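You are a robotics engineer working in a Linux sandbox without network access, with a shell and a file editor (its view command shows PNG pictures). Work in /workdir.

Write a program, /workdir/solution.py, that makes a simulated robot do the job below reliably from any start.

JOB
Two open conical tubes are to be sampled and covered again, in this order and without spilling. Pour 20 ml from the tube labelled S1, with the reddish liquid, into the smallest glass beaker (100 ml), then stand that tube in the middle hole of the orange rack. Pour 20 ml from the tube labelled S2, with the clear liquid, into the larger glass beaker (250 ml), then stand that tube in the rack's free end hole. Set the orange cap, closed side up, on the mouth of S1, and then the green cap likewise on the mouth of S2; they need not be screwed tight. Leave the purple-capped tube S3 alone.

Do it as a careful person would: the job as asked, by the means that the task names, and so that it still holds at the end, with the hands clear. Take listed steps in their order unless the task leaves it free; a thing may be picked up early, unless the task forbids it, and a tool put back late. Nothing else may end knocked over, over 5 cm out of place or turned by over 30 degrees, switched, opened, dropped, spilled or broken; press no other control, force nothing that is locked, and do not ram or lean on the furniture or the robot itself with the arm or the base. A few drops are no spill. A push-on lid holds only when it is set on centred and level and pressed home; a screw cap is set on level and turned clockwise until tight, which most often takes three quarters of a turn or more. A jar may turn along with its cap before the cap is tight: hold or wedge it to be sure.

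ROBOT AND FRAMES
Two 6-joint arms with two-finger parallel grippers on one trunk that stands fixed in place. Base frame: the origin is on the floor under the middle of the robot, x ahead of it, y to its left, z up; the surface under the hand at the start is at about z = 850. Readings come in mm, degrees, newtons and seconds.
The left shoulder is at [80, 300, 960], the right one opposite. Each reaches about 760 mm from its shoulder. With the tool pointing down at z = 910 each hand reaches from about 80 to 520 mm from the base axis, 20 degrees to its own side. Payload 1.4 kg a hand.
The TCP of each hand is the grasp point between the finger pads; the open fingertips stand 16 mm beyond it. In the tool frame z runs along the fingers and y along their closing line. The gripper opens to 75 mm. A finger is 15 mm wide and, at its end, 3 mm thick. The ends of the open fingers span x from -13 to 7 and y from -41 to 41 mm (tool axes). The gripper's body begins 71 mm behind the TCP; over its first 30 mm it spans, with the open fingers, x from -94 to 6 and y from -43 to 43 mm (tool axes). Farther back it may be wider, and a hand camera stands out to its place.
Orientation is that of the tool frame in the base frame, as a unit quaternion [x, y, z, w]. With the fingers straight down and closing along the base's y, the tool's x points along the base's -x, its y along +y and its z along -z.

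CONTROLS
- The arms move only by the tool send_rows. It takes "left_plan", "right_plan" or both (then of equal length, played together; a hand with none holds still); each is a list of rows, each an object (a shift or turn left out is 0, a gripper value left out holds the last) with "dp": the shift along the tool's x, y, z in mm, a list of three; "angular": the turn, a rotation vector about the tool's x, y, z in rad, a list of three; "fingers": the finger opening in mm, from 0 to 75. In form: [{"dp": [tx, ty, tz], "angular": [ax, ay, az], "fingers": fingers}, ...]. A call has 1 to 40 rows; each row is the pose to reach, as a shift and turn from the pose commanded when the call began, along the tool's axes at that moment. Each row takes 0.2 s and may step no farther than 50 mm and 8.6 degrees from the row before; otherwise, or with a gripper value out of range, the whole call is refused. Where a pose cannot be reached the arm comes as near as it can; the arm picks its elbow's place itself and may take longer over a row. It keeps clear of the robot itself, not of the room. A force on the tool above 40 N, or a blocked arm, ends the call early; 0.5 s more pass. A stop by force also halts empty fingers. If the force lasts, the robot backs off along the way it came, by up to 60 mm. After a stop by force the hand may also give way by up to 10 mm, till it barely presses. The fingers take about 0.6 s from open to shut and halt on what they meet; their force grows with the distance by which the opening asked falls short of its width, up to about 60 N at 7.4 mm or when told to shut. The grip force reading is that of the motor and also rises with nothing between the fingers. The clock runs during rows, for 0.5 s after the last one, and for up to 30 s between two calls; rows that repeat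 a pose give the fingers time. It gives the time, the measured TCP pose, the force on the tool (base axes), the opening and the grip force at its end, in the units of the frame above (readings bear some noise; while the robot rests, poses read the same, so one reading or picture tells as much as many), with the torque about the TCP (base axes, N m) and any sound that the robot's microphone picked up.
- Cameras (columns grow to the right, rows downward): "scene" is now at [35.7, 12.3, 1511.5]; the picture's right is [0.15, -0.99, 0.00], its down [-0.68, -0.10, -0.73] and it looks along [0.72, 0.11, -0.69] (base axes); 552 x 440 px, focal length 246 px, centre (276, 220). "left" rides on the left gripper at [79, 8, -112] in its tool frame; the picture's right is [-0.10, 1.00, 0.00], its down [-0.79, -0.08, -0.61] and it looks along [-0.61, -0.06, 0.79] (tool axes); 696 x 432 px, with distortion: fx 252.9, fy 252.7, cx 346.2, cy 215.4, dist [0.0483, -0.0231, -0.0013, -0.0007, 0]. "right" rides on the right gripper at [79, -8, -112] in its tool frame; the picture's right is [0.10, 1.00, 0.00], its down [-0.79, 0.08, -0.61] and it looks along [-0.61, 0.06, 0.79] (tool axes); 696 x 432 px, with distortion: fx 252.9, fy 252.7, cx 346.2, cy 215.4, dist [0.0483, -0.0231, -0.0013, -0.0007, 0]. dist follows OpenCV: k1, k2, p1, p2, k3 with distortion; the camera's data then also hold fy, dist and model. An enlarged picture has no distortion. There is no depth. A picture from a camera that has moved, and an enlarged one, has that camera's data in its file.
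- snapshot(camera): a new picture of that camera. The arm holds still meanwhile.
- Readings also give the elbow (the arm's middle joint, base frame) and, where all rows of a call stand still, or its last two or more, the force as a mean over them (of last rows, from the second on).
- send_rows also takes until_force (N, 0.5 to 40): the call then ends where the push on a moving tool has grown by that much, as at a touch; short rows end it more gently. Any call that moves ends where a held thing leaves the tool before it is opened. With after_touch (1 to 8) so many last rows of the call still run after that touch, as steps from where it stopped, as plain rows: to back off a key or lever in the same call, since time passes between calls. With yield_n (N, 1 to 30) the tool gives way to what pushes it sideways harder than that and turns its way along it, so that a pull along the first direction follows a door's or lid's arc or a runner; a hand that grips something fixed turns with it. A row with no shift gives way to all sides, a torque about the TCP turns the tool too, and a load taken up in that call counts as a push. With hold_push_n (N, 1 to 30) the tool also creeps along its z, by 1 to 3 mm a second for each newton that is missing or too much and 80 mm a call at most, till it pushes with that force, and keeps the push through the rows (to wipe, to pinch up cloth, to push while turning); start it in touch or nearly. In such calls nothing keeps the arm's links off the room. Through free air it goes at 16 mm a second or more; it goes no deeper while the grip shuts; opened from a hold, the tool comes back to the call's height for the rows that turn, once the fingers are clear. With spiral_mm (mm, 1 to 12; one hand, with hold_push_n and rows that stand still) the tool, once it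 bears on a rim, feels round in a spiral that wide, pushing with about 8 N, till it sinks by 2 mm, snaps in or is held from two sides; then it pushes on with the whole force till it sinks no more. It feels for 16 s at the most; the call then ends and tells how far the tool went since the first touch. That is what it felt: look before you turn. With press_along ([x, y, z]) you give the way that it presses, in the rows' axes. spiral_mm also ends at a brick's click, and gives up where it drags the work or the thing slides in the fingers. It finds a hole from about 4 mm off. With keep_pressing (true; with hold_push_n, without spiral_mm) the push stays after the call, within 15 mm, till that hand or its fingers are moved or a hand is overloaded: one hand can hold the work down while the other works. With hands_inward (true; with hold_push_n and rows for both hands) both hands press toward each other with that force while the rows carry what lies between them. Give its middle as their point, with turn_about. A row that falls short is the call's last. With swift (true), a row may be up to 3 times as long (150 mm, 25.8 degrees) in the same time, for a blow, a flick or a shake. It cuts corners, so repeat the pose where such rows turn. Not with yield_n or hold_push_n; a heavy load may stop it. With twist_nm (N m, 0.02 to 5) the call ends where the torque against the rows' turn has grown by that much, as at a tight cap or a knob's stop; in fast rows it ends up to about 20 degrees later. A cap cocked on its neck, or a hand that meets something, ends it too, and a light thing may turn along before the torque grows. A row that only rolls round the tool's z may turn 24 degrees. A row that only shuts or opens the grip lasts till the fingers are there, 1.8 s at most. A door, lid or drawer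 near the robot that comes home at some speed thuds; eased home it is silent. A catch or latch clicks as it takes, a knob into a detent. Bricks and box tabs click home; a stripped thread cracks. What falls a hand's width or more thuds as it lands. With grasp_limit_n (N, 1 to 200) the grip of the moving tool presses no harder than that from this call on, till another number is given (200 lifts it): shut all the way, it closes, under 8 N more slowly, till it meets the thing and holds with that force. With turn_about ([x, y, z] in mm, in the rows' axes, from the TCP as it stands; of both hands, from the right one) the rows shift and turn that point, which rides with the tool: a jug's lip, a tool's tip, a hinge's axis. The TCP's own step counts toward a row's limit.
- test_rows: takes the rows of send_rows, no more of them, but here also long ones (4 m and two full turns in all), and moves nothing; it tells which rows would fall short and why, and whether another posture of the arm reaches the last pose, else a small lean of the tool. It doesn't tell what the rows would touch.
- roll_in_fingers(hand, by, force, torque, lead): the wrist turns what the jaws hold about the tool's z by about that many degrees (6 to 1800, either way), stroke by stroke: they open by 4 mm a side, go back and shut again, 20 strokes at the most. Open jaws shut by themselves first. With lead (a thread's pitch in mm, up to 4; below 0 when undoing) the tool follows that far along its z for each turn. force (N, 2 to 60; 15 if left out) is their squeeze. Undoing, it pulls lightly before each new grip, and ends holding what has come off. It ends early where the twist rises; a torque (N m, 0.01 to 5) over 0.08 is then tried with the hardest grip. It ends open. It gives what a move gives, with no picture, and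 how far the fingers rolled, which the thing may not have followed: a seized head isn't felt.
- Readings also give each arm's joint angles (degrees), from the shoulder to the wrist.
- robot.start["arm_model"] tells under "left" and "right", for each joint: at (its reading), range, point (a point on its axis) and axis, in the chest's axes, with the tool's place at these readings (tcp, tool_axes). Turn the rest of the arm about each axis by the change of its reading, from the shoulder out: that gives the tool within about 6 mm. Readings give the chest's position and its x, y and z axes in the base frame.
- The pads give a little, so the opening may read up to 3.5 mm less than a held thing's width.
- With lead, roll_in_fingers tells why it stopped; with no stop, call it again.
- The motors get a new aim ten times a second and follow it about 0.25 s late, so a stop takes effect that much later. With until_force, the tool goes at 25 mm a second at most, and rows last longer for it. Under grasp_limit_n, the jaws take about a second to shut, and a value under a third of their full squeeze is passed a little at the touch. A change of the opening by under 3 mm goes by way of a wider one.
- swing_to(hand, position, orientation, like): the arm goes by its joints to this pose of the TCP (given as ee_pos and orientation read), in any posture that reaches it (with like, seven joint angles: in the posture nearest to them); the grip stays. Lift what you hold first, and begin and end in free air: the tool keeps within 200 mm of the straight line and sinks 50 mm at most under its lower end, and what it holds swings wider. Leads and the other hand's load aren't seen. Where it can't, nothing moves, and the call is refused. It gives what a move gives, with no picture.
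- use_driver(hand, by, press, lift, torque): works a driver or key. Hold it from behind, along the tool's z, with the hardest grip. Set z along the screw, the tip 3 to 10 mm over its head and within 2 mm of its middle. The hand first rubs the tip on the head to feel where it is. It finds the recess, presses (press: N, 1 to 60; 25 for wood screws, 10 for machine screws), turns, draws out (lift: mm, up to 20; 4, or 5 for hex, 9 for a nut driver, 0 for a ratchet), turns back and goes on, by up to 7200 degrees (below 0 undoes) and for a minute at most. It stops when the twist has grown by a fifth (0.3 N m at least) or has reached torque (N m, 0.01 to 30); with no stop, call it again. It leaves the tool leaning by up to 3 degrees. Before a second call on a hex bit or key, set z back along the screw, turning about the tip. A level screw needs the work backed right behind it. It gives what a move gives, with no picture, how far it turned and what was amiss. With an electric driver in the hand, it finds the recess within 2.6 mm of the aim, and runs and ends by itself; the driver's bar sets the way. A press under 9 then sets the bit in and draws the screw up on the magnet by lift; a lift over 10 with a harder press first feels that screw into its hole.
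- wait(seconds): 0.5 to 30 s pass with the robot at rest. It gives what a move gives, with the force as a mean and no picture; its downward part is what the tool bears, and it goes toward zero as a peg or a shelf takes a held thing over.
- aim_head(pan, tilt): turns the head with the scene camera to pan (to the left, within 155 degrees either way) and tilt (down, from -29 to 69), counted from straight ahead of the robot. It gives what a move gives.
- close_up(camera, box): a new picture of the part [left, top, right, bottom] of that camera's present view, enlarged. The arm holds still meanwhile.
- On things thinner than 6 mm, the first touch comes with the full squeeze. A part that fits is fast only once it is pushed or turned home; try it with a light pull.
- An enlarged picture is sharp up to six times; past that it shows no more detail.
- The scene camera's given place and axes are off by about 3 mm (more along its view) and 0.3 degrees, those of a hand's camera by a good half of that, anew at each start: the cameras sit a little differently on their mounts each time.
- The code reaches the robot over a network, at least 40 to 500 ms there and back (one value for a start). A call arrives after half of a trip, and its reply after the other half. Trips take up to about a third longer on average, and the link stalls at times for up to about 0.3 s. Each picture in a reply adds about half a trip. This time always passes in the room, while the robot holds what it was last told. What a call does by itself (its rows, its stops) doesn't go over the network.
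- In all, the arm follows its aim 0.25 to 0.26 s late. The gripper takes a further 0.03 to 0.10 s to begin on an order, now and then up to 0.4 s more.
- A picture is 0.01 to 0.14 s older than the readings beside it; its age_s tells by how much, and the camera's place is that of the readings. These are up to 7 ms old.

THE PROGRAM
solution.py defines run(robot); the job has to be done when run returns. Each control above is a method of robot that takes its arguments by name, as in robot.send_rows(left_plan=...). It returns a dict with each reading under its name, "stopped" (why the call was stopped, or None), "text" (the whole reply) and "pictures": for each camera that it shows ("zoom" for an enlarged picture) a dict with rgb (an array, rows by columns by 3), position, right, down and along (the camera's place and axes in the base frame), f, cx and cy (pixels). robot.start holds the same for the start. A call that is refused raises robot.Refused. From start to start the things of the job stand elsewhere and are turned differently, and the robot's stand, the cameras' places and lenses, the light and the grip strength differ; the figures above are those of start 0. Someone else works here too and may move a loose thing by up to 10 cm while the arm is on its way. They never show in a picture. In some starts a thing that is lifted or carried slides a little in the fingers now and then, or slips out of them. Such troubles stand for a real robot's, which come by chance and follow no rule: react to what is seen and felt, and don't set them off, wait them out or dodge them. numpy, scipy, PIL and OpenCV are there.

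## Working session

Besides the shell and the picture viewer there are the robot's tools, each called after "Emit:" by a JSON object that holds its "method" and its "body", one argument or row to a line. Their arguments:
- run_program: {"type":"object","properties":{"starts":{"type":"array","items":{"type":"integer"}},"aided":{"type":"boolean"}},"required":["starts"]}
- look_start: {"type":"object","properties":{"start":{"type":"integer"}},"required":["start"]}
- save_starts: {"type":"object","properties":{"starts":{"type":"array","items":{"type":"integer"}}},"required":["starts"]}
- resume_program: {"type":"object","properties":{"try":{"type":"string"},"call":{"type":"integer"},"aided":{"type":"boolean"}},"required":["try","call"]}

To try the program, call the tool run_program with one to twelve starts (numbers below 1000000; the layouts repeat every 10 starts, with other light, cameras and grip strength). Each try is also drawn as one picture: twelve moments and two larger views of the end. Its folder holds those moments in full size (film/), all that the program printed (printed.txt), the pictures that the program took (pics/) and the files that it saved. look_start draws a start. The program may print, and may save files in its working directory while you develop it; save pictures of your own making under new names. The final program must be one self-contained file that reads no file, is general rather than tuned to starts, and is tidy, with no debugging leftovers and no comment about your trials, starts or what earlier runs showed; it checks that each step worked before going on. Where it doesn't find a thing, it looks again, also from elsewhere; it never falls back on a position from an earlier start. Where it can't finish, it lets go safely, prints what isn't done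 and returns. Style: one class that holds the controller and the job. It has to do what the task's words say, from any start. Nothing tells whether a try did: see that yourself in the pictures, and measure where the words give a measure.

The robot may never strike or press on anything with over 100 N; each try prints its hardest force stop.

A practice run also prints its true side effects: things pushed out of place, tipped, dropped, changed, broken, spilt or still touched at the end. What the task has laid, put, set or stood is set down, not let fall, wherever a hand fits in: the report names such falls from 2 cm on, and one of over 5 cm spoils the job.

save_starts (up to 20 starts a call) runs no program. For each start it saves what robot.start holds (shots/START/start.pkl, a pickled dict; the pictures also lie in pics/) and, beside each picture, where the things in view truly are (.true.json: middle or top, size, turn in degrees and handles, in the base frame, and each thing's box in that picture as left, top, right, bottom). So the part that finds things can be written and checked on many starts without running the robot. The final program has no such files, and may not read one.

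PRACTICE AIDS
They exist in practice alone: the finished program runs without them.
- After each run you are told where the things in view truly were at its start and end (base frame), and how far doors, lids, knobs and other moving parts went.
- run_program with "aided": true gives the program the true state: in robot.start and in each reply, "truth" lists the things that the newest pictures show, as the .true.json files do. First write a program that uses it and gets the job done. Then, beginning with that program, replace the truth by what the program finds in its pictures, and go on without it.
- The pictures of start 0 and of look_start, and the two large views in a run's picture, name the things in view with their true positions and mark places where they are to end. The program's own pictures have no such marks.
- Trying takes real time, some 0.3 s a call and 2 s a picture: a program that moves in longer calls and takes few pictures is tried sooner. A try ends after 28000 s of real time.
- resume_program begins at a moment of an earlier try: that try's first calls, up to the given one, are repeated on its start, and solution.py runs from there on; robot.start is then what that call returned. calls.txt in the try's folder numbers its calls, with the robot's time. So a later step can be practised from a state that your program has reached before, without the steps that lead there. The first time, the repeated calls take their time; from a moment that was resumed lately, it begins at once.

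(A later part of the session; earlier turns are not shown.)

```bash
cd /workdir && cat dev/p3_arm.py dev/p4_plan.py; cat dev/dbg.py
```

```text
class Trouble(Exception):
    """A step that did not work out."""


class Slipped(Trouble):
    """A thing is not, or no longer, where the hand should have brought it."""


class Job:
    def __init__(self, robot):
        self.robot, self.reading = robot, robot.start
        self.views = {name: make_view(picture) for name, picture in robot.start["pictures"].items()}
        self.arms = {hand: self.new_arm(hand) for hand in SIDE}
        self.rack = None
        self.loose = {}                 # name: pose, of what stands on the bench
        self.racked = {"S3"}            # the tubes in the rack
        self.capped = {}                # cap: the tube that it is on
        self.seen = {}                  # name: the latest pictures of it from above
        self.full, self.left = {}, {}   # name: the ml in a tube before pouring, and now

    # ------------------------------------------------------------ the arms' true poses

    def new_arm(self, hand):
        """What is known of an arm. errors: joint offsets, base shift, camera shift and camera turn."""
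        q = self.joints(hand)
        read = pose(self.reading[hand + "_ee_pos"], Rotation.from_quat(self.reading[hand + "_orientation"]).as_matrix())
        return SimpleNamespace(start=q, aim=q, slack=np.zeros(6), lead=np.array([-FRICTION, FRICTION]), errors=np.zeros(15),
                               sightings=[], mount=inverse(read) @ self.views[hand].frame, load=None, hold=None, origin=None,
                               grip=TUBE_GRIPS[0])

    def joints(self, hand):
        """The joint readings, made finer by the tool's position, which is read with more digits."""
        q = np.array(self.reading[hand + "_joint angles"], float)[[0, 1, 3, 4, 5, 6]]
        if hand == "left":
            q = q * [-1, 1, 1, 1, -1, -1] + [0, 0, 0, 0, 180, 0]
        places = place(tool_pose(hand, q + 0.01 * np.eye(7, 6, -1)))
        slopes = (places[1:] - places[0]) / 0.01
        return q + slopes @ np.linalg.solve(slopes.T @ slopes + 4 * np.eye(3), self.reading[hand + "_ee_pos"] - places[0])

    def true_pose(self, hand, q, slack, errors):
        return shifted(tool_pose(hand, q + errors[:6] + sag(q) + slack), errors[6:9])

    def tool(self, hand):
        return self.true_pose(hand, self.joints(hand), self.arms[hand].slack, self.arms[hand].errors)

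    def joints_for(self, hand, tool):
        """The joint readings at which the tool truly has this pose."""
        errors = self.arms[hand].errors
        q = joint_angles(hand, shifted(tool, -errors[6:9])) - errors[:6]
        return q - sag(q)

    def mount(self, hand, errors):
        return shifted(self.arms[hand].mount, errors[9:12]) @ from_step(np.r_[0, 0, 0, errors[12:]])

    def learn_arm(self, hand):
        """Fits the arm's errors to all that its camera has seen of the rack."""
        arm = self.arms[hand]
        q, slack, seen, root = (np.array(part) for part in zip(*arm.sightings))

        def misses(errors):
            steps = to_step(inverse(self.true_pose(hand, q, slack, errors) @ self.mount(hand, errors) @ seen) @ self.rack)
            at_start = place(self.true_pose(hand, arm.start, 0, errors) - tool_pose(hand, arm.start))
            return np.r_[np.einsum("nij,ni->nj", root, steps).ravel(), errors[:6] / [0.7, 0.7, 0.7, 3, 2, 3],
                         at_start / [6, 6, 3], errors[9:12] / 1.7, errors[12:] / 0.2]

        for _ in range(4):
            miss = misses(arm.errors)
            slopes = np.column_stack([(misses(arm.errors + 1e-3 * axis) - miss) / 1e-3 for axis in np.eye(15)])
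            arm.errors = arm.errors - np.linalg.lstsq(slopes, miss, rcond=None)[0]

    def sight_rack(self, hand):
        """Finds the rack in the hand's camera and learns from it where the hand truly is."""
        arm, view = self.arms[hand], self.look(hand)
        guess = self.rack if len(arm.sightings) > 1 else swivel_onto_rack(view, self.rack, 4 if arm.sightings else 9)
        fit = fit_rack(view, guess, [15, 15, 15, 4, 4, 4], 10)
        if fit and fit.share > 0.4:
            lever = np.eye(6)
            lever[:3, 3:] = np.radians(np.cross(np.eye(3), carry(inverse(fit.frame), place(view.frame))))
            noise = inverse(fit.weight + 1e-4 * np.eye(6)) + lever @ np.diag([0.5] * 3 + [0.1] * 3) ** 2 @ lever.T
            arm.sightings.append((self.joints(hand), arm.slack, inverse(view.frame) @ fit.frame, np.linalg.cholesky(inverse(noise))))
            self.learn_arm(hand)

    def calibrate(self, hand):
        """Shows the rack to the hand's camera from six poses, and makes sure that it has stayed in place."""
        arm, side = self.arms[hand], SIDE[hand]
        for _ in range(3):
            rack, arm.sightings = self.rack, []
            for x, y, z, yaw, pitch, roll in ((-110, 130, 190, 0, 62, 0), (-70, 60, 190, -25, 66, -35),
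                                              (-40, 100, 230, 0, 45, -70), (-130, 90, 190, 10, 30, 0),
                                              (-90, 130, 220, -10, 40, 65), (-90, 110, 210, 15, 45, 0)):
                point = place(rack) + [x, side * y, z]
                tool = pose(point, heading(self.bearing(hand, point) + side * yaw, pitch, side * roll))
                if self.reaches(hand, tool):
                    self.move(hand, tool)
                    self.sight_rack(hand)
            self.park(hand)
            self.find_rack()
            if len(arm.sightings) >= 4 and np.linalg.norm(place(self.rack) - place(rack)) < 2:
                return
        raise Trouble(f"the {hand} hand's camera does not make out the rack")

    # ------------------------------------------------------------ moving

    def play(self, hand, aims, fingers=None, **options):
        """Sends the arm through these joint aims, one to a row."""
        arm = self.arms[hand]
        for first in range(0, len(aims), 40):
            part = np.array(aims[first:first + 40])
            steps = to_step(inverse(tool_pose(hand, arm.aim)) @ tool_pose(hand, part))
            rows = [{"dp": step[:3].tolist(), "angular": np.radians(step[3:]).tolist()} for step in steps]
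            if fingers is not None:
                rows[0]["fingers"] = float(fingers)
            before = self.joints(hand)
            self.reading = self.robot.send_rows(**{hand + "_plan": rows}, **options)
            reversed_ = np.abs(np.diff([arm.aim, *part], axis=0)).sum(0) > np.abs(part[-1] - arm.aim) + 0.6
            arm.aim, q = part[-1], self.joints(hand)
            arm.slack = np.clip(np.where(reversed_, q - arm.aim, arm.slack + before - q), -BACKLASH, BACKLASH)
            if self.reading["stopped"] or np.abs(q - arm.aim).max() > 6:
                arm.aim = q
                raise Trouble(f"the {hand} arm stopped short ({self.reading['stopped']})")
            if arm.load and not self.holds(hand, arm.load):
                lost, arm.load = arm.load, None
                raise Slipped(f"{lost} slips out of the fingers")

    def reaches(self, hand, tools, margin=0):
        return joint_room(self.joints_for(hand, tools)).min() > margin

    def follow(self, hand, tools, fingers=None):
        """Moves the tool through true poses, with each joint's aim ahead by what its friction takes."""
        if not self.reaches(hand, tools):
            raise Trouble(f"a pose is out of the {hand} arm's reach")
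        arm, now = self.arms[hand], self.joints(hand)
        aims, mark, way = [], self.joints_for(hand, self.tool(hand)), np.zeros(6)
        for q in self.joints_for(hand, tools):
            moving = np.abs(q - mark) > 0.07
            way, mark = np.where(moving, np.sign(q - mark), way), np.where(moving, q, mark)
            aims.append(np.where(way == 0, arm.aim, q + np.where(way > 0, arm.lead[1], arm.lead[0]) + way * BACKLASH))
        self.play(hand, aims + aims[-1:], fingers)
        lead, moved = arm.aim - self.joints(hand), (self.joints(hand) - now) * way > 0.25
        for joint in np.flatnonzero(moved):
            known = arm.lead[int(way[joint] > 0)]
            known[joint] += 0.5 * np.clip(lead[joint] - known[joint], -0.3, 0.3)

    def move(self, hand, target, mm=30, degrees=6, fingers=None):
        self.follow(hand, between(self.tool(hand), target, mm, degrees), fingers)

    def slopes(self, hand, point):
        """How a point that rides with the tool moves for one degree of each joint."""
        places = carry(tool_pose(hand, self.joints(hand) + 0.01 * np.eye(7, 6, -1)), [point])[:, 0]
        return (places[1:] - places[0]) / 0.01

    def nudge(self, hand, change, rows=2):
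        """Turns some joints a little; the others get aims at which their friction holds them still."""
        arm, q = self.arms[hand], self.joints(hand)
        (back, forth), lead = arm.lead, arm.aim - q
        lead = np.select([change > 0, change < 0], [np.maximum(lead, forth) + arm.slack + BACKLASH,
                                                    np.minimum(lead, back) + arm.slack - BACKLASH], (back + forth) / 2)
        self.play(hand, np.linspace(arm.aim, q + change + lead, rows)[1:].tolist() + [q + change + lead])

    def settle(self, hand, target, point=(0, 0, 0), mm=1.0):
        """Brings a point that rides with the tool to where a target pose has it.

        The joints stick and slip, so as few as can do it take part: one each for sideways, up and ahead.
        """
        for attempt in range(10):
            miss, slopes = carry(target, point) - carry(self.tool(hand), point), self.slopes(hand, point)
            if np.linalg.norm(miss * [1, 1, 0.6]) < mm * (1 + attempt / 15):
                return
            for sideways in (PAN, YAW, ROLL):
                used = [sideways, SHOULDER, PITCH]
                turns = np.linalg.solve(slopes[used].T, miss)
                if abs(turns[0]) > 0.33:
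                    break
            change = np.zeros(6)
            change[used] = np.clip(turns, -1.5, 1.5) * (np.abs(turns) * np.linalg.norm(slopes[used], axis=1) > 0.55 * mm)
            self.nudge(hand, change)

    def dip(self, hand, point, mm):
        """Lowers a point that rides with the tool by the shoulder alone, which keeps it on its line."""
        self.nudge(hand, np.eye(6)[SHOULDER] * mm / -self.slopes(hand, point)[SHOULDER, 2], 3 + int(mm / 2))

    def rise(self, hand, mm=15):
        """Straight up to the height at which hand and load clear everything."""
        tool, height = self.tool(hand), self.arms[hand].grip.travel
        if place(tool)[2] < height - 18:
            self.move(hand, raised(tool, height), mm)

    def park(self, hand):
        self.rise(hand)
        self.move(hand, pose((345, 340 * SIDE[hand], TRAVEL), heading(0, 56)), 25 if self.arms[hand].load else 35)

    def set_fingers(self, hand, opening, **options):
        self.play(hand, [self.arms[hand].aim] * 4, opening, **options)

    def holds(self, hand, name):
        return abs(self.reading[hand + "_grip_width"] + 1 - 2 * SHAPES[name].radius) < 4

    # ------------------------------------------------------------ looking

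    def look(self, camera, around=None, margin=0.2):
        """A picture with the camera's true pose; enlarged to the points in around, if there are any."""
        wide = self.views[camera]
        if camera in SIDE:
            wide.frame = self.tool(camera) @ self.mount(camera, self.arms[camera].errors)
        if around is None:
            view = self.views[camera] = make_view(self.robot.snapshot(camera=camera)["pictures"][camera])
        else:
            size, pixels = np.array(wide.rgb.shape[1::-1]), project(wide, around)
            half = size * np.clip((np.ptp(pixels, axis=0) / size).max() * (1 + margin), 1 / 6, 0.95) / 2
            middle = np.clip((pixels.min(0) + pixels.max(0)) / 2, half, size - half)
            part = np.r_[middle - half, middle + half].round().astype(int).tolist()
            view = make_view(self.robot.close_up(camera=camera, box=part)["pictures"]["zoom"], wide.bench)
        if camera in SIDE:
            view.frame = wide.frame
        return view

    def find_rack(self):
        """Finds the rack with the head's camera. Its y points from the end with S3 to the other."""
        for pan in (None, 12, -12, 0):
            if pan is not None:
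                self.reading = self.robot.aim_head(pan=pan, tilt=48)
            known = self.rack if pan is None else None
            guess = rough_rack(self.look("scene")) if known is None else known
            if guess is None:
                continue
            view = self.look("scene", carry(guess, box((-36, -110, 0), (36, 110, 120))))
            fit = fit_rack(view, guess, [15, 15, 0.01, 0.01, 0.01, 10], 25 if known is None else 8)
            if fit and fit.share > (0.4 if known is None else 0.56):
                ends = [fit.frame, fit.frame @ pose(rotation=turn(Z, 180))]
                cap = pose((0, HOLES["S3"], RACK_FLOOR + TUBE_HEIGHT - 9))
                self.rack = max(ends, key=lambda end: home_in([view], PURPLE_CAP, end @ cap, SLIDE, 8)[1])
                return
        raise Trouble("the rack is not to be seen")

    def spot(self, camera, name, frame, ways=SLIDE, reach=12, plain=0.5):
        """A picture that shows a thing plainly near a pose, with its pose there as found; else None."""
        shape = SHAPES[name]
        view = self.look(camera, extent(shape, frame), 0.4)
        view.found, score = home_in([view], shape, frame, ways, reach)
        return view if score > plain else None

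    def hunt(self, camera, views, name):
        """Searches pictures of the bench for a thing, takes a closer look and notes its place. Tells whether it is there."""
        def taken(spots):
            return gaps(spots + Z, self.posts([name]), self.rack) < SHAPES[name].radius - 6

        frame, score = max((search(view, SHAPES[name], taken) for view in views), key=lambda found: found[1])
        view = score > 0.25 and self.spot(camera, name, frame, plain=0.45)
        if view:
            self.loose[name], self.seen[name] = view.found, [view]
        return bool(view)

    def survey(self, needed=None):
        """Brings the places of all things up to date. For one that is needed now the hands' cameras search too."""
        self.find_rack()
        views = [self.look("scene", box((345, y - 150, BENCH), (720, y + 150, BENCH + 80)), 0) for y in (-170, 0, 170)]
        away = [arm.load for arm in self.arms.values()] + [*self.racked, *self.capped]
        before, self.loose = self.loose, {}
        for name in (name for name in SHAPES if name not in away):
            if name in before and name != needed and max(
                    home_in([view], SHAPES[name], before[name], SLIDE, 4)[1] for view in views) > 0.65:
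                self.loose[name] = before[name]
            elif not self.hunt("scene", views, name) and name in before and name != needed:
                self.loose[name] = before[name]
        for hand, y in [(hand, y) for y in (170, 270) for hand in SIDE]:
            if needed and needed not in self.loose:
                self.move(hand, pose((400, y * SIDE[hand], TRAVEL + 30), heading(-10 * SIDE[hand], 62)), 20)
                self.hunt(hand, [self.look(hand)], needed)
                self.park(hand)
        if needed and needed not in self.loose:
            raise Trouble(f"{needed} is not to be seen")

    # ------------------------------------------------------------ planning

    def hole(self, name):
        """The pose of a tube that stands in its hole of the rack."""
        return self.rack @ pose((0, HOLES[name], RACK_FLOOR))

    def posts(self, skip=()):
        """The things as upright cylinders: x, y, radius and the height of the top."""
        return ([(*place(frame)[:2], SHAPES[name].radius + 0.5, BENCH + SHAPES[name].height)
                 for name, frame in self.loose.items() if name not in skip]
                + [(*place(self.hole(name))[:2], CAP_RADIUS, BENCH + 123) for name in self.racked if name not in skip])

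    def room(self, hand, tools, opening, skip=(), hold=None):
        """For each pose, the least gap in mm between the arm, with the tube it holds, and the things."""
        q = self.joints_for(hand, tools)
        reach = joint_room(q)
        balls = hand_balls(hand, opening)
        if hold is not None:
            balls = np.vstack([balls, np.column_stack([carry(hold, tube_balls()[:, :3]), tube_balls()[:, 3]])])
        middles, radii = arm_balls(hand, tools, np.nan_to_num(q))
        points, radii = np.concatenate([carry(tools, balls[:, :3]), middles], -2), np.r_[balls[:, 3], radii]
        gap = (gaps(points, self.posts(skip), self.rack) - radii).min(-1)
        return np.where(reach < 3, -100, np.minimum(gap, 4 * reach))

    def bearing(self, hand, point):
        away = point - arm_base(hand)
        return np.degrees(np.arctan2(away[1], away[0]))

    def plan_reach(self, hand, point, hold, opening, skip, entry=np.eye(4), depth=0, offsets=np.arange(-60, 61, 5.0)):
        """The best way to face a thing that comes down to a point, tilted as in entry, and goes on upright by some depth.

        Gives its worth and the tool's pose at the point.
        """
        way = np.concatenate([pose(np.linspace(0, CLEAR - point[2], 6)[:, None] * Z, entry[:3, :3]),
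                              pose(np.linspace(0, -depth, 3)[:, None] * Z)])
        tools = pose(point, turn(Z, self.bearing(hand, point) + offsets)) @ way[:, None] @ inverse(hold)
        worth = np.minimum(self.room(hand, tools, opening, skip).min(0), 22) - 0.06 * np.abs(offsets)
        return worth.max(), tools[0, worth.argmax()]

    def plan_pick(self, name, point):
        """The best way to take a thing at a point: its worth, the hand, the grip and the tool's pose."""
        plans = []
        for rank, grip in enumerate(TUBE_GRIPS if name in HOLES else CAP_GRIPS):
            for hand in SIDE:
                worth, tool = self.plan_reach(hand, point, grip.hold, grip.opening, [name])
                plans.append((min(worth, 6) + 0.02 * SIDE[hand] * point[1] - 3 * rank, worth, hand, grip, tool))
        return max(plans, key=lambda plan: plan[0])[1:]

    def plan_pour(self, hand, name, beaker, hold):
        """The best way to pour into a beaker: its worth, and the spot, retreat, yaw and side for pouring_poses."""
        rim = carry(self.loose[beaker], SHAPES[beaker].height * Z)
        back = (arm_base(hand) - rim) * [1, 1, 0]
        retreat = unit(back) * max(0, np.linalg.norm(back) - 520) + (TRAVEL + TUBE_HEIGHT - GRIP_HEIGHT - rim[2]) * Z
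        offsets, best = np.arange(-48, 49, 8.0), (-np.inf, None)
        for side in (-72, -64, -56, -48, 48, 56, 64, 72):
            dry = stream_gap(hand, hold, side)
            for height in (20, 28, 38, 50):
                ways = [(rim + height * Z, retreat - height * Z, self.bearing(hand, rim) + offset, side) for offset in offsets]
                tools = np.array([pouring_poses(hold, *way, TILTS) for way in ways])
                room = np.minimum(self.room(hand, tools, 2 * TUBE_RADIUS, [name, beaker], hold).min(1),
                                  self.room(hand, tools, 2 * TUBE_RADIUS, [name], hold).min(1) + 8)
                worth = np.minimum(room, 18) - 0.04 * np.abs(offsets) - 0.15 * (height - 20) - 1.5 * max(0, 11 - dry)
                if worth.max() > best[0]:
                    best = worth.max(), ways[worth.argmax()]
        return best

    def plan_watch(self, hand, point, yaw):
        """A pose from which a free hand sees a point over the rack, heading as nearly as it can along yaw."""
        yaws = np.arange(-100, 101, 5.0)
        tools = pose(point * [1, 1, 0] + (BENCH + 205) * Z - turn(Z, yaws) @ (135 * X), heading(yaws, 50))
        worth = np.minimum(joint_room(self.joints_for(hand, tools)), 12) - 0.1 * np.abs(yaws - yaw)
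        return tools[worth.argmax()]

    def plan_peek(self, hand, point, yaw):
        """A steep pose just above a thing on the bench from which the hand sees it whole, heading nearly along yaw."""
        yaws, pitches = (part.ravel() for part in np.meshgrid(np.linspace(yaw, self.bearing(hand, point), 7), range(60, 35, -2)))
        tools = pose(point + 148 * Z - (20 + 5 * (60 - pitches[:, None])) * (turn(Z, yaws) @ X), heading(yaws, pitches))
        room = joint_room(self.joints_for(hand, np.array([tools, raised(tools)]))).min(0)
        return tools[(20 * np.minimum(room, 4) + pitches - 0.3 * np.abs(yaws - yaw)).argmax()]


# ======================= development only =======================
import pickle, sys, traceback
np.set_printoptions(precision=1,suppress=True,linewidth=170)
TUBE_GRIP,CAP_GRIP=TUBE_GRIPS[0],CAP_GRIPS[0]; OUT=open('log.txt','w',buffering=1)
LOG=[]; MOVES=[]; J=[None]; VERB=[True]
def say(*a):
    if VERB[0]: print(f"{J[0].reading['time']:.0f}",*a,file=OUT)
class Spy:
    def __init__(s,r): s.r=r; s.start=r.start; s.truth=r.start.get('truth'); s.Refused=r.Refused; s.n=0
    def __getattr__(s,k):
        f=getattr(s.r,k)
        def g(**kw):
            s.n+=1; o=f(**kw); s.truth=o.get('truth',s.truth)
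            if o.get('stopped') or 'ound' in o.get('text',''): print('   !!',s.n,k,o.get('stopped'),[l for l in o['text'].split('\n') if 'ound' in l])
            if k=='wait' and s.truth:
                j=J[0]; j.reading=o
                for h in SIDE:
                    if j.arms[h].load in HOLES: F=j.tool(h)@j.arms[h].hold; j.look(h); say('tipped',f'{lean(F):.1f}',*off(SHAPES['S1'],F))
            return o
        return g
def stack(): return '/'.join(f.name for f in traceback.extract_stack() if hasattr(Job,f.name) and f.name not in('run','look'))
_look=Job.look
def look(j,camera,around=None,margin=.2,tag=None):
    v=_look(j,camera,around,margin); v.call=j.robot.n
    LOG.append(dict(tag=tag or stack(),cam=camera,zoom=around is not None,view=v,model=v.frame,call=j.robot.n,time=j.reading['time'],truth=j.robot.truth,
        tool={h:j.tool(h) for h in SIDE},hold={h:j.arms[h].hold for h in SIDE},load={h:j.arms[h].load for h in SIDE},rack=j.rack,loose=dict(j.loose),fits=[]))
    for e in LOG[:-8]: 
        if e['view'] is not None and not any(e['view'] is w for w in [*j.views.values(),*sum(j.seen.values(),[])]): e['view'].rgb=None; e['view'].blurs={}
    return v
Job.look=look
_play=Job.play
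def play(j,h,aims,*a,**k):
    try: _play(j,h,aims,*a,**k)
    finally: MOVES.append(dict(call=j.robot.n,hand=h,aims=np.array(aims),q=j.joints(h),slack=j.arms[h].slack,tool=j.tool(h),errors=j.arms[h].errors,force=j.reading[h+'_wrist_force'],width=j.reading[h+'_grip_width'],tag=stack()))
Job.play=play
def near(p,name=None):
    c=[t for t in (J[0].robot.truth or []) if 'centre' in t and t['name'] in ((name,) if name else ('sample tube','beaker','tube cap'))]
    return min(c,key=lambda t:np.linalg.norm(np.array(t['centre'])-p)) if c else None
def off(shape,frame):
    p=carry(frame,[0,0,shape.height/2]); t=near(p,'sample tube' if shape.height>100 else 'beaker' if shape.height>50 else 'tube cap')
    return (p-t['centre'],t['tilt']) if t else ('','')
def sname(shape): return next((k for k,v in SHAPES.items() if v is shape),'top' if shape is TUBE_TOP else 'ends' if shape is TUBE_ENDS else 'purple')
def entry(v): return next(e for e in LOG[::-1] if e['call']==v.call)
def keep(views,shape,F,sc,guess=None):
    for v in views: e=entry(v); e['fits'].append(dict(name=sname(shape),calls=[v.call],guess=guess,frame=e['view'].frame@inverse(v.frame)@F,score=sc))
def err(shape,F): return ['err',*off(shape,F)] if J[0].robot.truth else []
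_home=home_in; _held=fit_held; _foot=fit_foot; _swing=fit_swing; LAST=[None]; NOTE=[]
def home_in(views,shape,frame,ways,reach):
    views=list(views); F,sc=_home(views,shape,frame,ways,reach); who=sys._getframe(1).f_code.co_name; LAST[0]=F
    if who not in('<genexpr>','<lambda>','<listcomp>','fit_held','search','fit_foot','fit_swing'):
        keep(views,shape,F,sc,frame); d=to_step(inverse(frame)@F)[:max(2,len(ways))]
        if who=='see_load': NOTE.append(f'top {sc:.2f} {d}')
        elif (entry(views[0])['cam']!='scene' and who!='inspect' and 'beaker' not in sname(shape)) or sc<.3 or np.abs(d[:2]).max()>6: say(views[0].call,who,entry(views[0])['cam'][0],sname(shape),f'{sc:.2f}','d',d,*err(shape,F))
    return F,sc
def fit_held(views,shape,frame):
    views=list(views); F,sc=_held(views,shape,frame); keep(views,shape,F,sc,frame); NOTE[:]=[f'{views[0].call} {sname(shape)[:6]} {sc:.2f} d {to_step(inverse(frame)@F)[:5]} lean {lean(F):.1f}']; return F,sc
def fit_swing(view,tube):
    S,sc=_swing(view,tube); keep([view],TUBE_ENDS,LAST[0],sc); NOTE[:]=[f'swing {sc:.2f}']; return S,sc
def fit_foot(views,tube):
    F,sc=_foot(views,tube); keep(views,TUBE_ENDS,F,sc)
    if len(views)>1: say(views[0].call,'HOLD',f'{sc:.2f}',to_step(inverse(TUBE_GRIP.hold)@F)[[0,1,2,4]],*NOTE)
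    else: NOTE[:]=[f'{sc:.2f} {sight_ways(views[0],tube)@to_step(inverse(tube)@F)}']
    return F,sc
_vol=volume
def volume(views,sf,lo,hi):
    r=_vol(views,sf,lo,hi); lv=(r or 0)/ML_PER_MM
    sc=np.mean([match(v,sf,v.found@pose([lv*Z],np.eye(3)-np.outer(Z,v.found[2,:3]/v.found[2,2]-Z)),.5) for v in views])
    say('LEVEL',[v.call for v in views],f'{lv:.1f} {sc:.2f}',*[f'{(_vol([v],sf,lo,hi) or 0)/ML_PER_MM:.1f}' for v in views])
    for v in views: v.level=lv
    return r
_fit=fit_rack
def fit_rack(view,guess,spread,reach):
    f=_fit(view,guess,spread,reach); who=sys._getframe(1).f_code.co_name
    entry(view)['rackfit']=f and f.frame
    if f is None or (who=='rack_views' and f.share<.45) or (who=='find_rack' and len(LOG)>3 and np.abs(to_step(inverse(guess)@f.frame)).max()>1): say(view.call,who,f and (f.count,round(f.share,2)),f and to_step(inverse(guess)@f.frame))
    return f
def wrap(name,show):
    f=getattr(Job,name)
    def g(j,*a,**k):
        r=f(j,*a,**k); show(j,r,*a,**k); return r
    setattr(Job,name,g)
def save(j):
    import copy
    S=copy.deepcopy({k:v for k,v in vars(j).items() if k not in('robot','reading')}); S['n']=j.robot.n
    for v in [*S['views'].values(),*sum(S['seen'].values(),[])]: v.blurs={}
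    pickle.dump(S,open(f'job_{j.robot.n}.pkl','wb'))
def restore(robot,path):
    j=Job.__new__(Job); vars(j).update(pickle.load(open(path,'rb'))); j.robot=Spy(robot); j.reading=robot.start; J[0]=j
    for a in j.arms.values(): a.grip=CAP_GRIP if a.load and 'cap' in a.load else TUBE_GRIP
    return j
wrap('calibrate',lambda j,r,h:say('calib',h,len(j.arms[h].sightings),j.arms[h].errors))
wrap('take',lambda j,r,h,n,g,T:(say(j.robot.n,'take',h,n,r,j.reading[h+'_grip_width'],j.reading[h+'_grasp_force']),save(j)))
wrap('pour',lambda j,r,h,w,b,e:say(f'POUR {b+e/2.3:.1f} portion {e:.1f} reached {lean(r@j.arms[[k for k in SIDE if j.arms[k].load][0]].hold):.1f}'))
wrap('see_load',lambda j,r,h,n:say(' ',*NOTE,'miss',r))
wrap('lower_tube',lambda j,r,h,n:say('LOWER',r,f'{j.height_over(h,place(j.hole(n))):.1f}',j.reading[h+'_wrist_force']))
wrap('lower_cap',lambda j,r,h,n:say('CAP',r))
wrap('inspect',lambda j,r,n,s,F:say('INSPECT',n,r is not None and f'{place(r)-place(F)} {lean(r):.1f}'))
_init=Trouble.__init__
def tinit(s,*a): _init(s,*a); say('TROUBLE',*a); print('TROUBLE',*a)
Trouble.__init__=tinit
wrap('plan_pick',lambda j,r,n,p:say('pick plan',n,p,f'{r[0]:.0f}',r[1],r[2].opening))
wrap('plan_pour',lambda j,r,*a:say('pour plan',f'{r[0]:.0f}',r[1][0],f'{r[1][2]:.0f}',r[1][3]))
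def dump():
    for e in LOG: e['view'].rgb=None; e['view'].blurs={}
    pickle.dump(LOG,open('log.pkl','wb')); pickle.dump(MOVES,open('moves.pkl','wb'))
def run(robot):
    j=J[0]=Job(Spy(robot))
    try: j.run()
    finally: say('calls',j.robot.n); dump()
```

```bash
cd /workdir && cat tmp/lev4.py tmp/mock.py tmp/ed.py tmp/v.py; ls -la /tmp/levdata.pkl; ls runs | tail -30; cat build.sh
```

```text
exec(open('/workdir/tmp/lib.py').read())
src=open('/workdir/dev/p2c_glass.py').read(); exec(src[src.index('def volume'):].replace('return amounts[scores.argmax()] if scores.max() > 0.18 else None','return amounts/ML_PER_MM,scores').replace('def volume','def curve'))
R={}
for d in pickle.load(open('/tmp/levdata.pkl','rb')):
    if d.tag=='27/43:80': d.level=60
    for v in d.views: v.rgb=v.rgb.astype(np.float32)
    l,s=curve(d.views,SHAPES['S1' if d.red else 'S2'].surface,d.lo*ML_PER_MM,d.hi*ML_PER_MM); k=s.argmax(); far=abs(l-d.level)>3.5
    if d.full: far&=l<58
    R.setdefault((d.red,d.first,d.full),[]).append((l[k]-d.level,s[k],s[far].max(),d.tag))
    for v in d.views: v.rgb=None; v.blurs={}
for k,r in R.items():
    a=np.array([x[:3] for x in r]); ok=abs(a[:,0])<2
    print(k,len(r),f'd {a[ok,0].mean():.2f}±{a[ok,0].std():.2f} peak {a[ok,1].min():.2f} false {a[:,2].max():.2f} margin {(a[ok,1]-a[ok,2]).min():.2f}',[(x[3],round(x[0],1),round(x[1],2)) for x in r if abs(x[0])>=2])
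"""offline mock: ideal arms + ideal vision; reports reach troubles and least gaps. usage: mock.py FIRST LAST [moved]"""
import sys,json,traceback,io,contextlib
for f in ('p1_geom','p2_vision','p2c_glass','p2b_plan','p3_arm','p4_plan','p5_job'):
    globals().setdefault('SRC',[]).append(open(f'/workdir/dev/{f}.py').read())
open('/tmp/mock_src.py','w').write(''.join(SRC)); exec(compile(''.join(SRC),'/tmp/mock_src.py','exec'))
TUBE_GRIP,CAP_GRIP=TUBE_GRIPS[0],CAP_GRIPS[0]
np.set_printoptions(precision=1,suppress=True,linewidth=170)
def layout(s):
    T=json.load(open(f'/workdir/shots/{s%10}/pics/000_scene.true.json'))['things']; W={}
    r=np.array(next(t for t in T if t['name']=='tube rack')['centre'])*[1,1,0]+BENCH*Z
    tubes=sorted((t['centre'] for t in T if t['name']=='sample tube' and t['centre'][2]<908),key=lambda c:c[1])
    W['S1'],W['S2']=tubes
    for t in T:
        if t['name']=='beaker': W['small beaker' if t['size'][0]<60 else 'large beaker']=t['centre']
    W['orange cap']=r+[30,180,0]; W['green cap']=r+[50,250,0]
    return pose(r),{k:pose((v[0],v[1],BENCH)) for k,v in W.items()}
def fit_swing(v,t): return np.eye(4),1
def fit_foot(v,t): return (t@from_step(M.rng.normal(0,1,6)*[1.5,0,2,0,.7,0]*M.slides) if len(v)>1 else t),1
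def home_in(v,s,f,w,r): return f,1
def volume(v,sf,*a): return M.vol['S1' if sf is SHAPES['S1'].surface else 'S2']
class Mock(Job):
    def __init__(s,seed,moved):
        global M; M=s; s.rng=rng=np.random.default_rng(seed); s.true_rack,s.W=layout(seed); s.slides=seed>=10 and rng.random()<.4; s.note=''; s.time=0
        s.rack=s.true_rack; s.loose=dict(s.W); s.racked={'S3'}; s.capped={}; s.seen={k:[] for k in s.W}; s.full={}; s.left={}; s.vol={'S1':36.3,'S2':41.3}; s.gaps={}
        r=place(s.rack); s.scenery=[(r[0]+350,r[1]-130,32,905),(r[0]+320,r[1]-240,50,882),(r[0]+340,r[1]-360,45,1075),(r[0]+310,r[1]+500,60,1100)]
        if moved:
            k=rng.choice(list(s.W))
            for _ in range(200):
                p=place(s.W[k])+turn(Z,rng.uniform(0,360))@X*rng.uniform(40,100)
                if gaps(p[None]+Z,s.posts([k])+s.scenery,s.rack)[0]>SHAPES[k].radius+moved and p[0]>r[0]-40 and p[1]>r[1]-380: s.W[k]=pose(p); s.note=f'{k} to {p[:2]}'; break
        s.q={h:joint_angles(h,pose((398,301*SIDE[h],885),heading(0,89.5))) for h in SIDE}
        s.arms={h:SimpleNamespace(start=s.q[h],aim=s.q[h],slack=np.zeros(6),lead=np.zeros((2,6)),errors=np.zeros(15),sightings=[],mount=np.eye(4),load=None,hold=None,origin=None,grip=TUBE_GRIP) for h in SIDE}
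        s.robot=SimpleNamespace(aim_head=lambda **k:None,wait=lambda **k:None,Refused=KeyboardInterrupt); s.opening_={h:75 for h in SIDE}
    def joints(s,h): return s.q[h]
    def balls(s,h,q):
        a=s.arms[h]; T=s.true_pose(h,q,0,a.errors); b=hand_balls(h,2*SHAPES[a.load].radius if a.load else s.opening_[h])
        if a.load in HOLES: b=np.vstack([b,np.column_stack([carry(a.hold,tube_balls()[:,:3]),tube_balls()[:,3]])])
        m,r=arm_balls(h,T,q); return np.concatenate([carry(T,b[:,:3]),m],-2),np.r_[b[:,3],r]
    def play(s,h,aims,fingers=None,**o):
        if fingers is not None: s.opening_[h]=fingers
        q=np.array(aims); st=[f.name for f in traceback.extract_stack() if hasattr(Job,f.name)]; tag='/'.join(n for n in st[2:] if n not in('move','follow','play','nudge'))
        T=tool_pose(h,np.vstack([s.q[h],q])); d=to_step(inverse(T[:-1])@T[1:]); s.time+=.2*len(q)+.7
        assert np.linalg.norm(d[:,:3],axis=1).max()<50 and np.linalg.norm(d[:,3:],axis=1).max()<8.6,('row too long',tag)
        s.q[h]=s.arms[h].aim=q[-1]; P,R=s.balls(h,q); P2,R2=s.balls(OTHER[h],s.q[OTHER[h]][None])
        if s.arms[h].sightings:
            s.rec('arms',(np.linalg.norm(P[:,:,None]-P2[0],axis=-1)-R[:,None]-R2).min(),tag)
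            s.rec('jump',10-np.abs(np.diff(q,axis=0,prepend=q[:1])).max()/2,tag)
            near=[k for k in s.W if np.linalg.norm((place(s.W[k])-place(T[-1]))[:2])<45 or np.linalg.norm((place(s.W[k])-place(T[0]))[:2])<45 and 'beaker' not in k]
            near=[k for k in near if 'beaker' not in k]
            posts=[(*place(f)[:2],SHAPES[k].radius,place(f)[2]+SHAPES[k].height) for k,f in s.W.items() if k not in near and k!=s.arms[h].load]+[(*place(s.hole('S3'))[:2],17.5,970)]
            far=pose((0,0,-999)) if ('stand_in' in tag or 'cover' in tag) else s.rack
            s.rec('things',(gaps(P,posts,far)-R).min(),tag); s.rec('scenery',(gaps(P,s.scenery,pose((0,0,-999)))-R).min(),tag)
    def rec(s,k,g,tag):
        if g<s.gaps.get(k,(1e9,))[0]: s.gaps[k]=(g,tag)
    def settle(s,*a,**k): pass
    def holds(s,h,n): return True
    def look(s,c,*a): return SimpleNamespace(frame=np.eye(4))
    def find_rack(s): pass
    def sight_rack(s,h):
        a=s.arms[h]; a.sightings.append(1)
        if len(a.sightings)==1:
            a.errors[:6]=s.rng.normal(0,1,6)*[.5,.5,.5,3,2,2.5]; a.errors[6:9]=0; a.errors[6:9]=-place(s.true_pose(h,a.start,0,a.errors)-tool_pose(h,a.start))
    def survey(s,needed=None):
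        away=[a.load for a in s.arms.values()]+[*s.racked,*s.capped]; s.loose={k:v for k,v in s.W.items() if k not in away}
    def spot(s,c,n,f,*a,**k): return SimpleNamespace(found=f)
    def has_slid(s,h): return False

    def pour(s,h,w,b,e):
        r=Job.pour(s,h,w,b,e); n=s.arms[h].load; s.vol[n]=min(s.vol[n],(91.2-b)*2.3-e); s.plan=getattr(s,'plan',{}); s.plan[n]=f'{h[0]}{w[3]}/{w[0][2]-BENCH-(70.5 if n=="S1" else 95.5):.0f}/{s.worth:.0f}'; return r
    def plan_pour(s,*a): r=Job.plan_pour(s,*a); s.worth=r[0]; return r
    def see_load(s,h,n): return place(s.tool(h)@s.arms[h].hold)-s.opening(n,s.hole(n))
    def rack_views(s,a): return {0:0}
    def let_go(s,h):
        a=s.arms[h]; s.W[a.load]=pose(place(s.tool(h)@a.hold)); Job.let_go(s,h)
    def give_up(s): s.where=[f.name+':'+str(f.lineno) for f in traceback.extract_tb(sys.exc_info()[2]) if f.name not in('run','with_load','follow')]
if __name__=='__main__':
    bad=0
    for seed in range(int(sys.argv[1]),int(sys.argv[2])):
        m=Mock(seed,int(sys.argv[3]) if len(sys.argv)>3 else 0); out=io.StringIO()
        with contextlib.redirect_stdout(out): m.run()
        t=out.getvalue().split('\n')[-2].split('Not done')[0]; ok=t.startswith('Both'); bad+=not ok
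        low={k:f'{g:.0f} {tag}' for k,(g,tag) in m.gaps.items() if g<{'arms':25,'jump':3}.get(k,6)}
        low={k:v for k,v in low.items() if 'let_go' not in v or v[0]=='-'}
        if not ok or low or len(sys.argv)<5: print(seed,m.note,'ok' if ok else (t,m.where),*getattr(m,'plan',{}).values(),low)
    print('bad',bad)
def sub(f,a,b,n=1):
    s=open(f'/workdir/dev/{f}.py').read(); assert s.count(a)==n,(f,a,s.count(a)); open(f'/workdir/dev/{f}.py','w').write(s.replace(a,b))
def between(f,a,b,new):
    s=open(f'/workdir/dev/{f}.py').read(); i=s.index(a); k=s.index(b,i) if b else len(s); open(f'/workdir/dev/{f}.py','w').write(s[:i]+new+s[k:])
import re,glob,sys
for d in sorted(glob.glob('/workdir/runs/02[578]_*'))+sorted(glob.glob('/workdir/runs/0[3-9]*'))+sorted(glob.glob('/workdir/runs/029*')):
    out=[]
    for l in open((glob.glob(d+'/log.txt')+[d+'/printed.txt'])[0]):
        if re.search(r'take \w+ S',l): out.append([d[-11:-8]+d[-2:]+l.split()[4]])
        elif not out: continue
        elif m:=re.search(r'LEVEL \[.*?\] ([\d.]+)',l): out[-1].append(f'V{float(m[1])*.5474:.1f}')
        elif m:=re.search(r'(?:portion (\S+) )?reached ([\d.]+)',l): out[-1].append(f'p{m[1]}t{m[2]}')
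        elif m:=re.search(r'tipped .* (\d+)$',l): out[-1].append('T'+m[1])
        elif m:=re.search(r'HOLD .* ?(-?\d+\.\d*) *\]',l): out[-1].append('s'+re.findall(r'-?\d+\.\d*',l.split(']')[0])[-1])
        elif m:=re.search(r'pour plan .* (\S+) (\S+)$',l): out[-1].append('side'+m[2])
    if d[-11:-8]>=(sys.argv[1:]+['027'])[0]:
        for o in out: print(*o)
-rw-r--r-- 1 agent agent 388670743 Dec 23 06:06 /tmp/levdata.pkl
025_start43
025_start44
025_start51
026_start42
027_start43
027_start45
027_start46
027_start47
028_start46
028_start48
028_start49
028_start50
029_start46
029_start61
029_start62
029_start63
029_start64
029_start65
030_start65
031_start70
031_start71
031_start72
031_start73
032_start70
033_start74
033_start75
033_start76
033_start77
033_start78
033_start79
#!/bin/bash
cd /workdir/dev; cat "$@" > ../solution.py
```

```bash
cd /workdir && python3 tmp/lev4.py; grep -n "find_rack" runs/03[13]*/log.txt | head -20; cat tmp/lib.py tmp/show.py
```

```text
(True, True, False) 24 d 0.15±0.12 peak 0.31 false 0.17 margin 0.22 []
(True, False, True) 24 d 0.50±0.38 peak 0.09 false 0.18 margin 0.01 [('27/47:58', np.float64(-11.2), np.float32(0.1)), ('33/77:59', np.float64(-10.7), np.float32(0.09))]
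(True, False, False) 58 d 0.09±0.07 peak 0.20 false 0.09 margin 0.11 []
(False, True, False) 24 d -0.03±0.17 peak 0.46 false 0.45 margin 0.17 []
(False, False, True) 24 d 0.42±0.41 peak 0.16 false 0.14 margin 0.05 [('33/76:164', np.float64(-2.4), np.float32(0.18))]
(False, False, False) 66 d -0.00±0.07 peak 0.33 false 0.23 margin 0.15 []
runs/031_start70/log.txt:21:226 139 find_rack (145, 0.68) [ 1.1 -0.1 -0.   0.   0.  -0.1]
runs/031_start70/log.txt:42:419 243 find_rack (143, 0.68) [ 1.6 -1.  -0.   0.   0.  -0.7]
runs/031_start70/log.txt:53:496 298 find_rack (120, 0.57) [ 1.  -1.2 -0.  -0.  -0.  -0.1]
runs/031_start70/log.txt:55:512 310 find_rack (134, 0.63) [13.2 -0.3 -0.  -0.  -0.   0.5]
runs/031_start70/log.txt:65:577 359 find_rack (115, 0.54) [12.7 -0.1 -0.  -0.   0.   0.1]
runs/031_start70/log.txt:67:593 371 find_rack (117, 0.55) [12.7 -0.2 -0.  -0.   0.   0.1]
runs/031_start71/log.txt:53:504 299 find_rack (144, 0.7) [ 2.6 -1.3  0.  -0.   0.   0.2]
runs/031_start72/log.txt:40:475 234 find_rack (144, 0.74) [ 1.   0.1  0.  -0.  -0.  -0.5]
runs/031_start72/log.txt:52:574 295 find_rack (138, 0.71) [ 1.3 -0.2  0.  -0.  -0.   0. ]
runs/031_start72/log.txt:64:676 360 find_rack (132, 0.68) [ 1.2 -1.8  0.  -0.  -0.  -0.6]
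runs/031_start73/log.txt:55:518 326 find_rack (139, 0.66) [ 1.1 -1.6  0.  -0.   0.   0.1]
runs/031_start73/log.txt:66:590 381 find_rack (135, 0.64) [ 1.5 -0.7  0.  -0.   0.  -0.8]
runs/033_start74/log.txt:42:533 244 find_rack (143, 0.74) [ 0.6 -1.1 -0.   0.  -0.  -0.3]
runs/033_start74/log.txt:53:631 297 find_rack (138, 0.71) [ 5.2 -2.1 -0.  -0.  -0.   0.5]
runs/033_start74/log.txt:64:729 352 find_rack (131, 0.68) [ 1.7 -0.8 -0.  -0.  -0.  -1. ]
runs/033_start75/log.txt:55:517 318 find_rack (155, 0.74) [ 2.8 -1.5 -0.  -0.  -0.   0.2]
runs/033_start75/log.txt:66:590 372 find_rack (152, 0.71) [ 2.  -0.2 -0.  -0.   0.  -1.1]
runs/033_start76/log.txt:54:525 314 find_rack (154, 0.73) [3.  1.4 0.  0.  0.  0.3]
runs/033_start76/log.txt:65:604 371 find_rack (151, 0.71) [ 1.8 -0.8  0.   0.   0.  -1. ]
runs/033_start77/log.txt:63:612 347 find_rack (132, 0.63) [ 2.7 -0.2 -0.   0.  -0.   0.2]
import pickle,json,sys,glob,re,time
for f in ('p1_geom','p2_vision','p2c_glass','p2b_plan'): exec(open(f'/workdir/dev/{f}.py').read())
TUBE_GRIP,CAP_GRIP=TUBE_GRIPS[0],CAP_GRIPS[0]
np.set_printoptions(precision=2,suppress=True,linewidth=170)
def load(run,pat='.'):
    run=glob.glob(f'/workdir/runs/*{run}*')[-1]
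    L=pickle.load(open(f'{run}/log.pkl','rb')); out=[]
    F=sorted((p for p in glob.glob(f'{run}/pics/*.png') if not p.split('/')[-1].startswith('000')),key=lambda p:int(p.split('/')[-1].split('_')[0]))
    for k,e in enumerate(L):
        if 'call' not in e: 
            if 'view' in e: e['view'].rgb=e['view'].rgb.astype(np.float32); e['view'].blurs={}
            out.append(e); continue
        e['label']=f"{e['call']} {e['cam']} {'z' if e['zoom'] else 'w'} {e['tag']} {[v for v in e['load'].values() if v]}"; e['run']=run
        if re.search(pat,e['label']):
            f=F[k:]
            e['view'].rgb=cv2.imread(f[0])[:,:,::-1].astype(np.float32); e['view'].blurs={}; out.append(e)
    return out
def canvas(v,s=2,gain=1): return cv2.resize(np.clip(255*(v.rgb[:,:,::-1]/255)**(1/gain),0,255).astype(np.uint8),None,fx=s,fy=s,interpolation=cv2.INTER_CUBIC)
def pts(im,uv,col=(255,0,0),s=2,r=1):
    for u in np.reshape(uv,(-1,2)): cv2.circle(im,(int(round((u[0]+.5)*s-.5)),int(round((u[1]+.5)*s-.5))),r,col,-1)
def poly(im,uv,col=(255,0,0),s=2,closed=False): cv2.polylines(im,[((uv+.5)*s*16-8).astype(np.int32)],closed,col,1,cv2.LINE_AA,4)
def grid(ims,n,sc=1,out='/workdir/tmp/m.png'):
    h=max(i.shape[0] for i in ims); w=max(i.shape[1] for i in ims); R=(len(ims)+n-1)//n
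    m=np.zeros((R*h,n*w,3),np.uint8)
    for k,i in enumerate(ims): m[k//n*h:k//n*h+i.shape[0],k%n*w:k%n*w+i.shape[1]]=i
    cv2.imwrite(out,m if sc==1 else cv2.resize(m,None,fx=sc,fy=sc,interpolation=cv2.INTER_AREA))
def shape_of(n): return SHAPES.get(n) or (TUBE_TOP if n=='top' else TUBE_ENDS if n=='ends' else PURPLE_CAP)
def draw(v,shape,F,im,s,col=(0,255,0)): pts(im,project(v,carry(F,shape.edges(carry(inverse(F),place(v.frame)))[0])),col,s,1)
exec(open('/workdir/tmp/lib.py').read())
# RUN REGEX NCOLS SCALE [crop width] [nomarks]
run,pat=sys.argv[1:3]; n=int(sys.argv[3]); sc=float(sys.argv[4]); cw=int(sys.argv[5]) if len(sys.argv)>5 else 0
ALL=load(run,'^$'); ims=[]
fits=[f for e in pickle.load(open(glob.glob(f'/workdir/runs/*{run}*')[-1]+'/log.pkl','rb')) for f in e['fits']]
for e in load(run,pat):
    v=e['view']; im=canvas(v,sc) if sc>=1 else cv2.resize(canvas(v,1),None,fx=sc,fy=sc,interpolation=cv2.INTER_AREA)
    if len(sys.argv)<7:
        for f in fits:
            if e['call'] in f['calls']: draw(v,shape_of(f['name']),f['frame'],im,sc)
        if e.get('rackfit') is not None: pts(im,rack_outline(v,e['rackfit'])[1],(255,0,0),sc,1)
    if e['cam']!='scene': im=im[::-1,::-1].copy()
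    if cw: a=int((im.shape[1]-cw*sc)/2); im=im[:,a:a+int(cw*sc)].copy()
    cv2.putText(im,f"{e['call']} {e['tag'].split('/')[-1]}",(4,14),0,0.5,(255,0,255),2); ims.append(im)
print(len(ims)); grid(ims,n)
```

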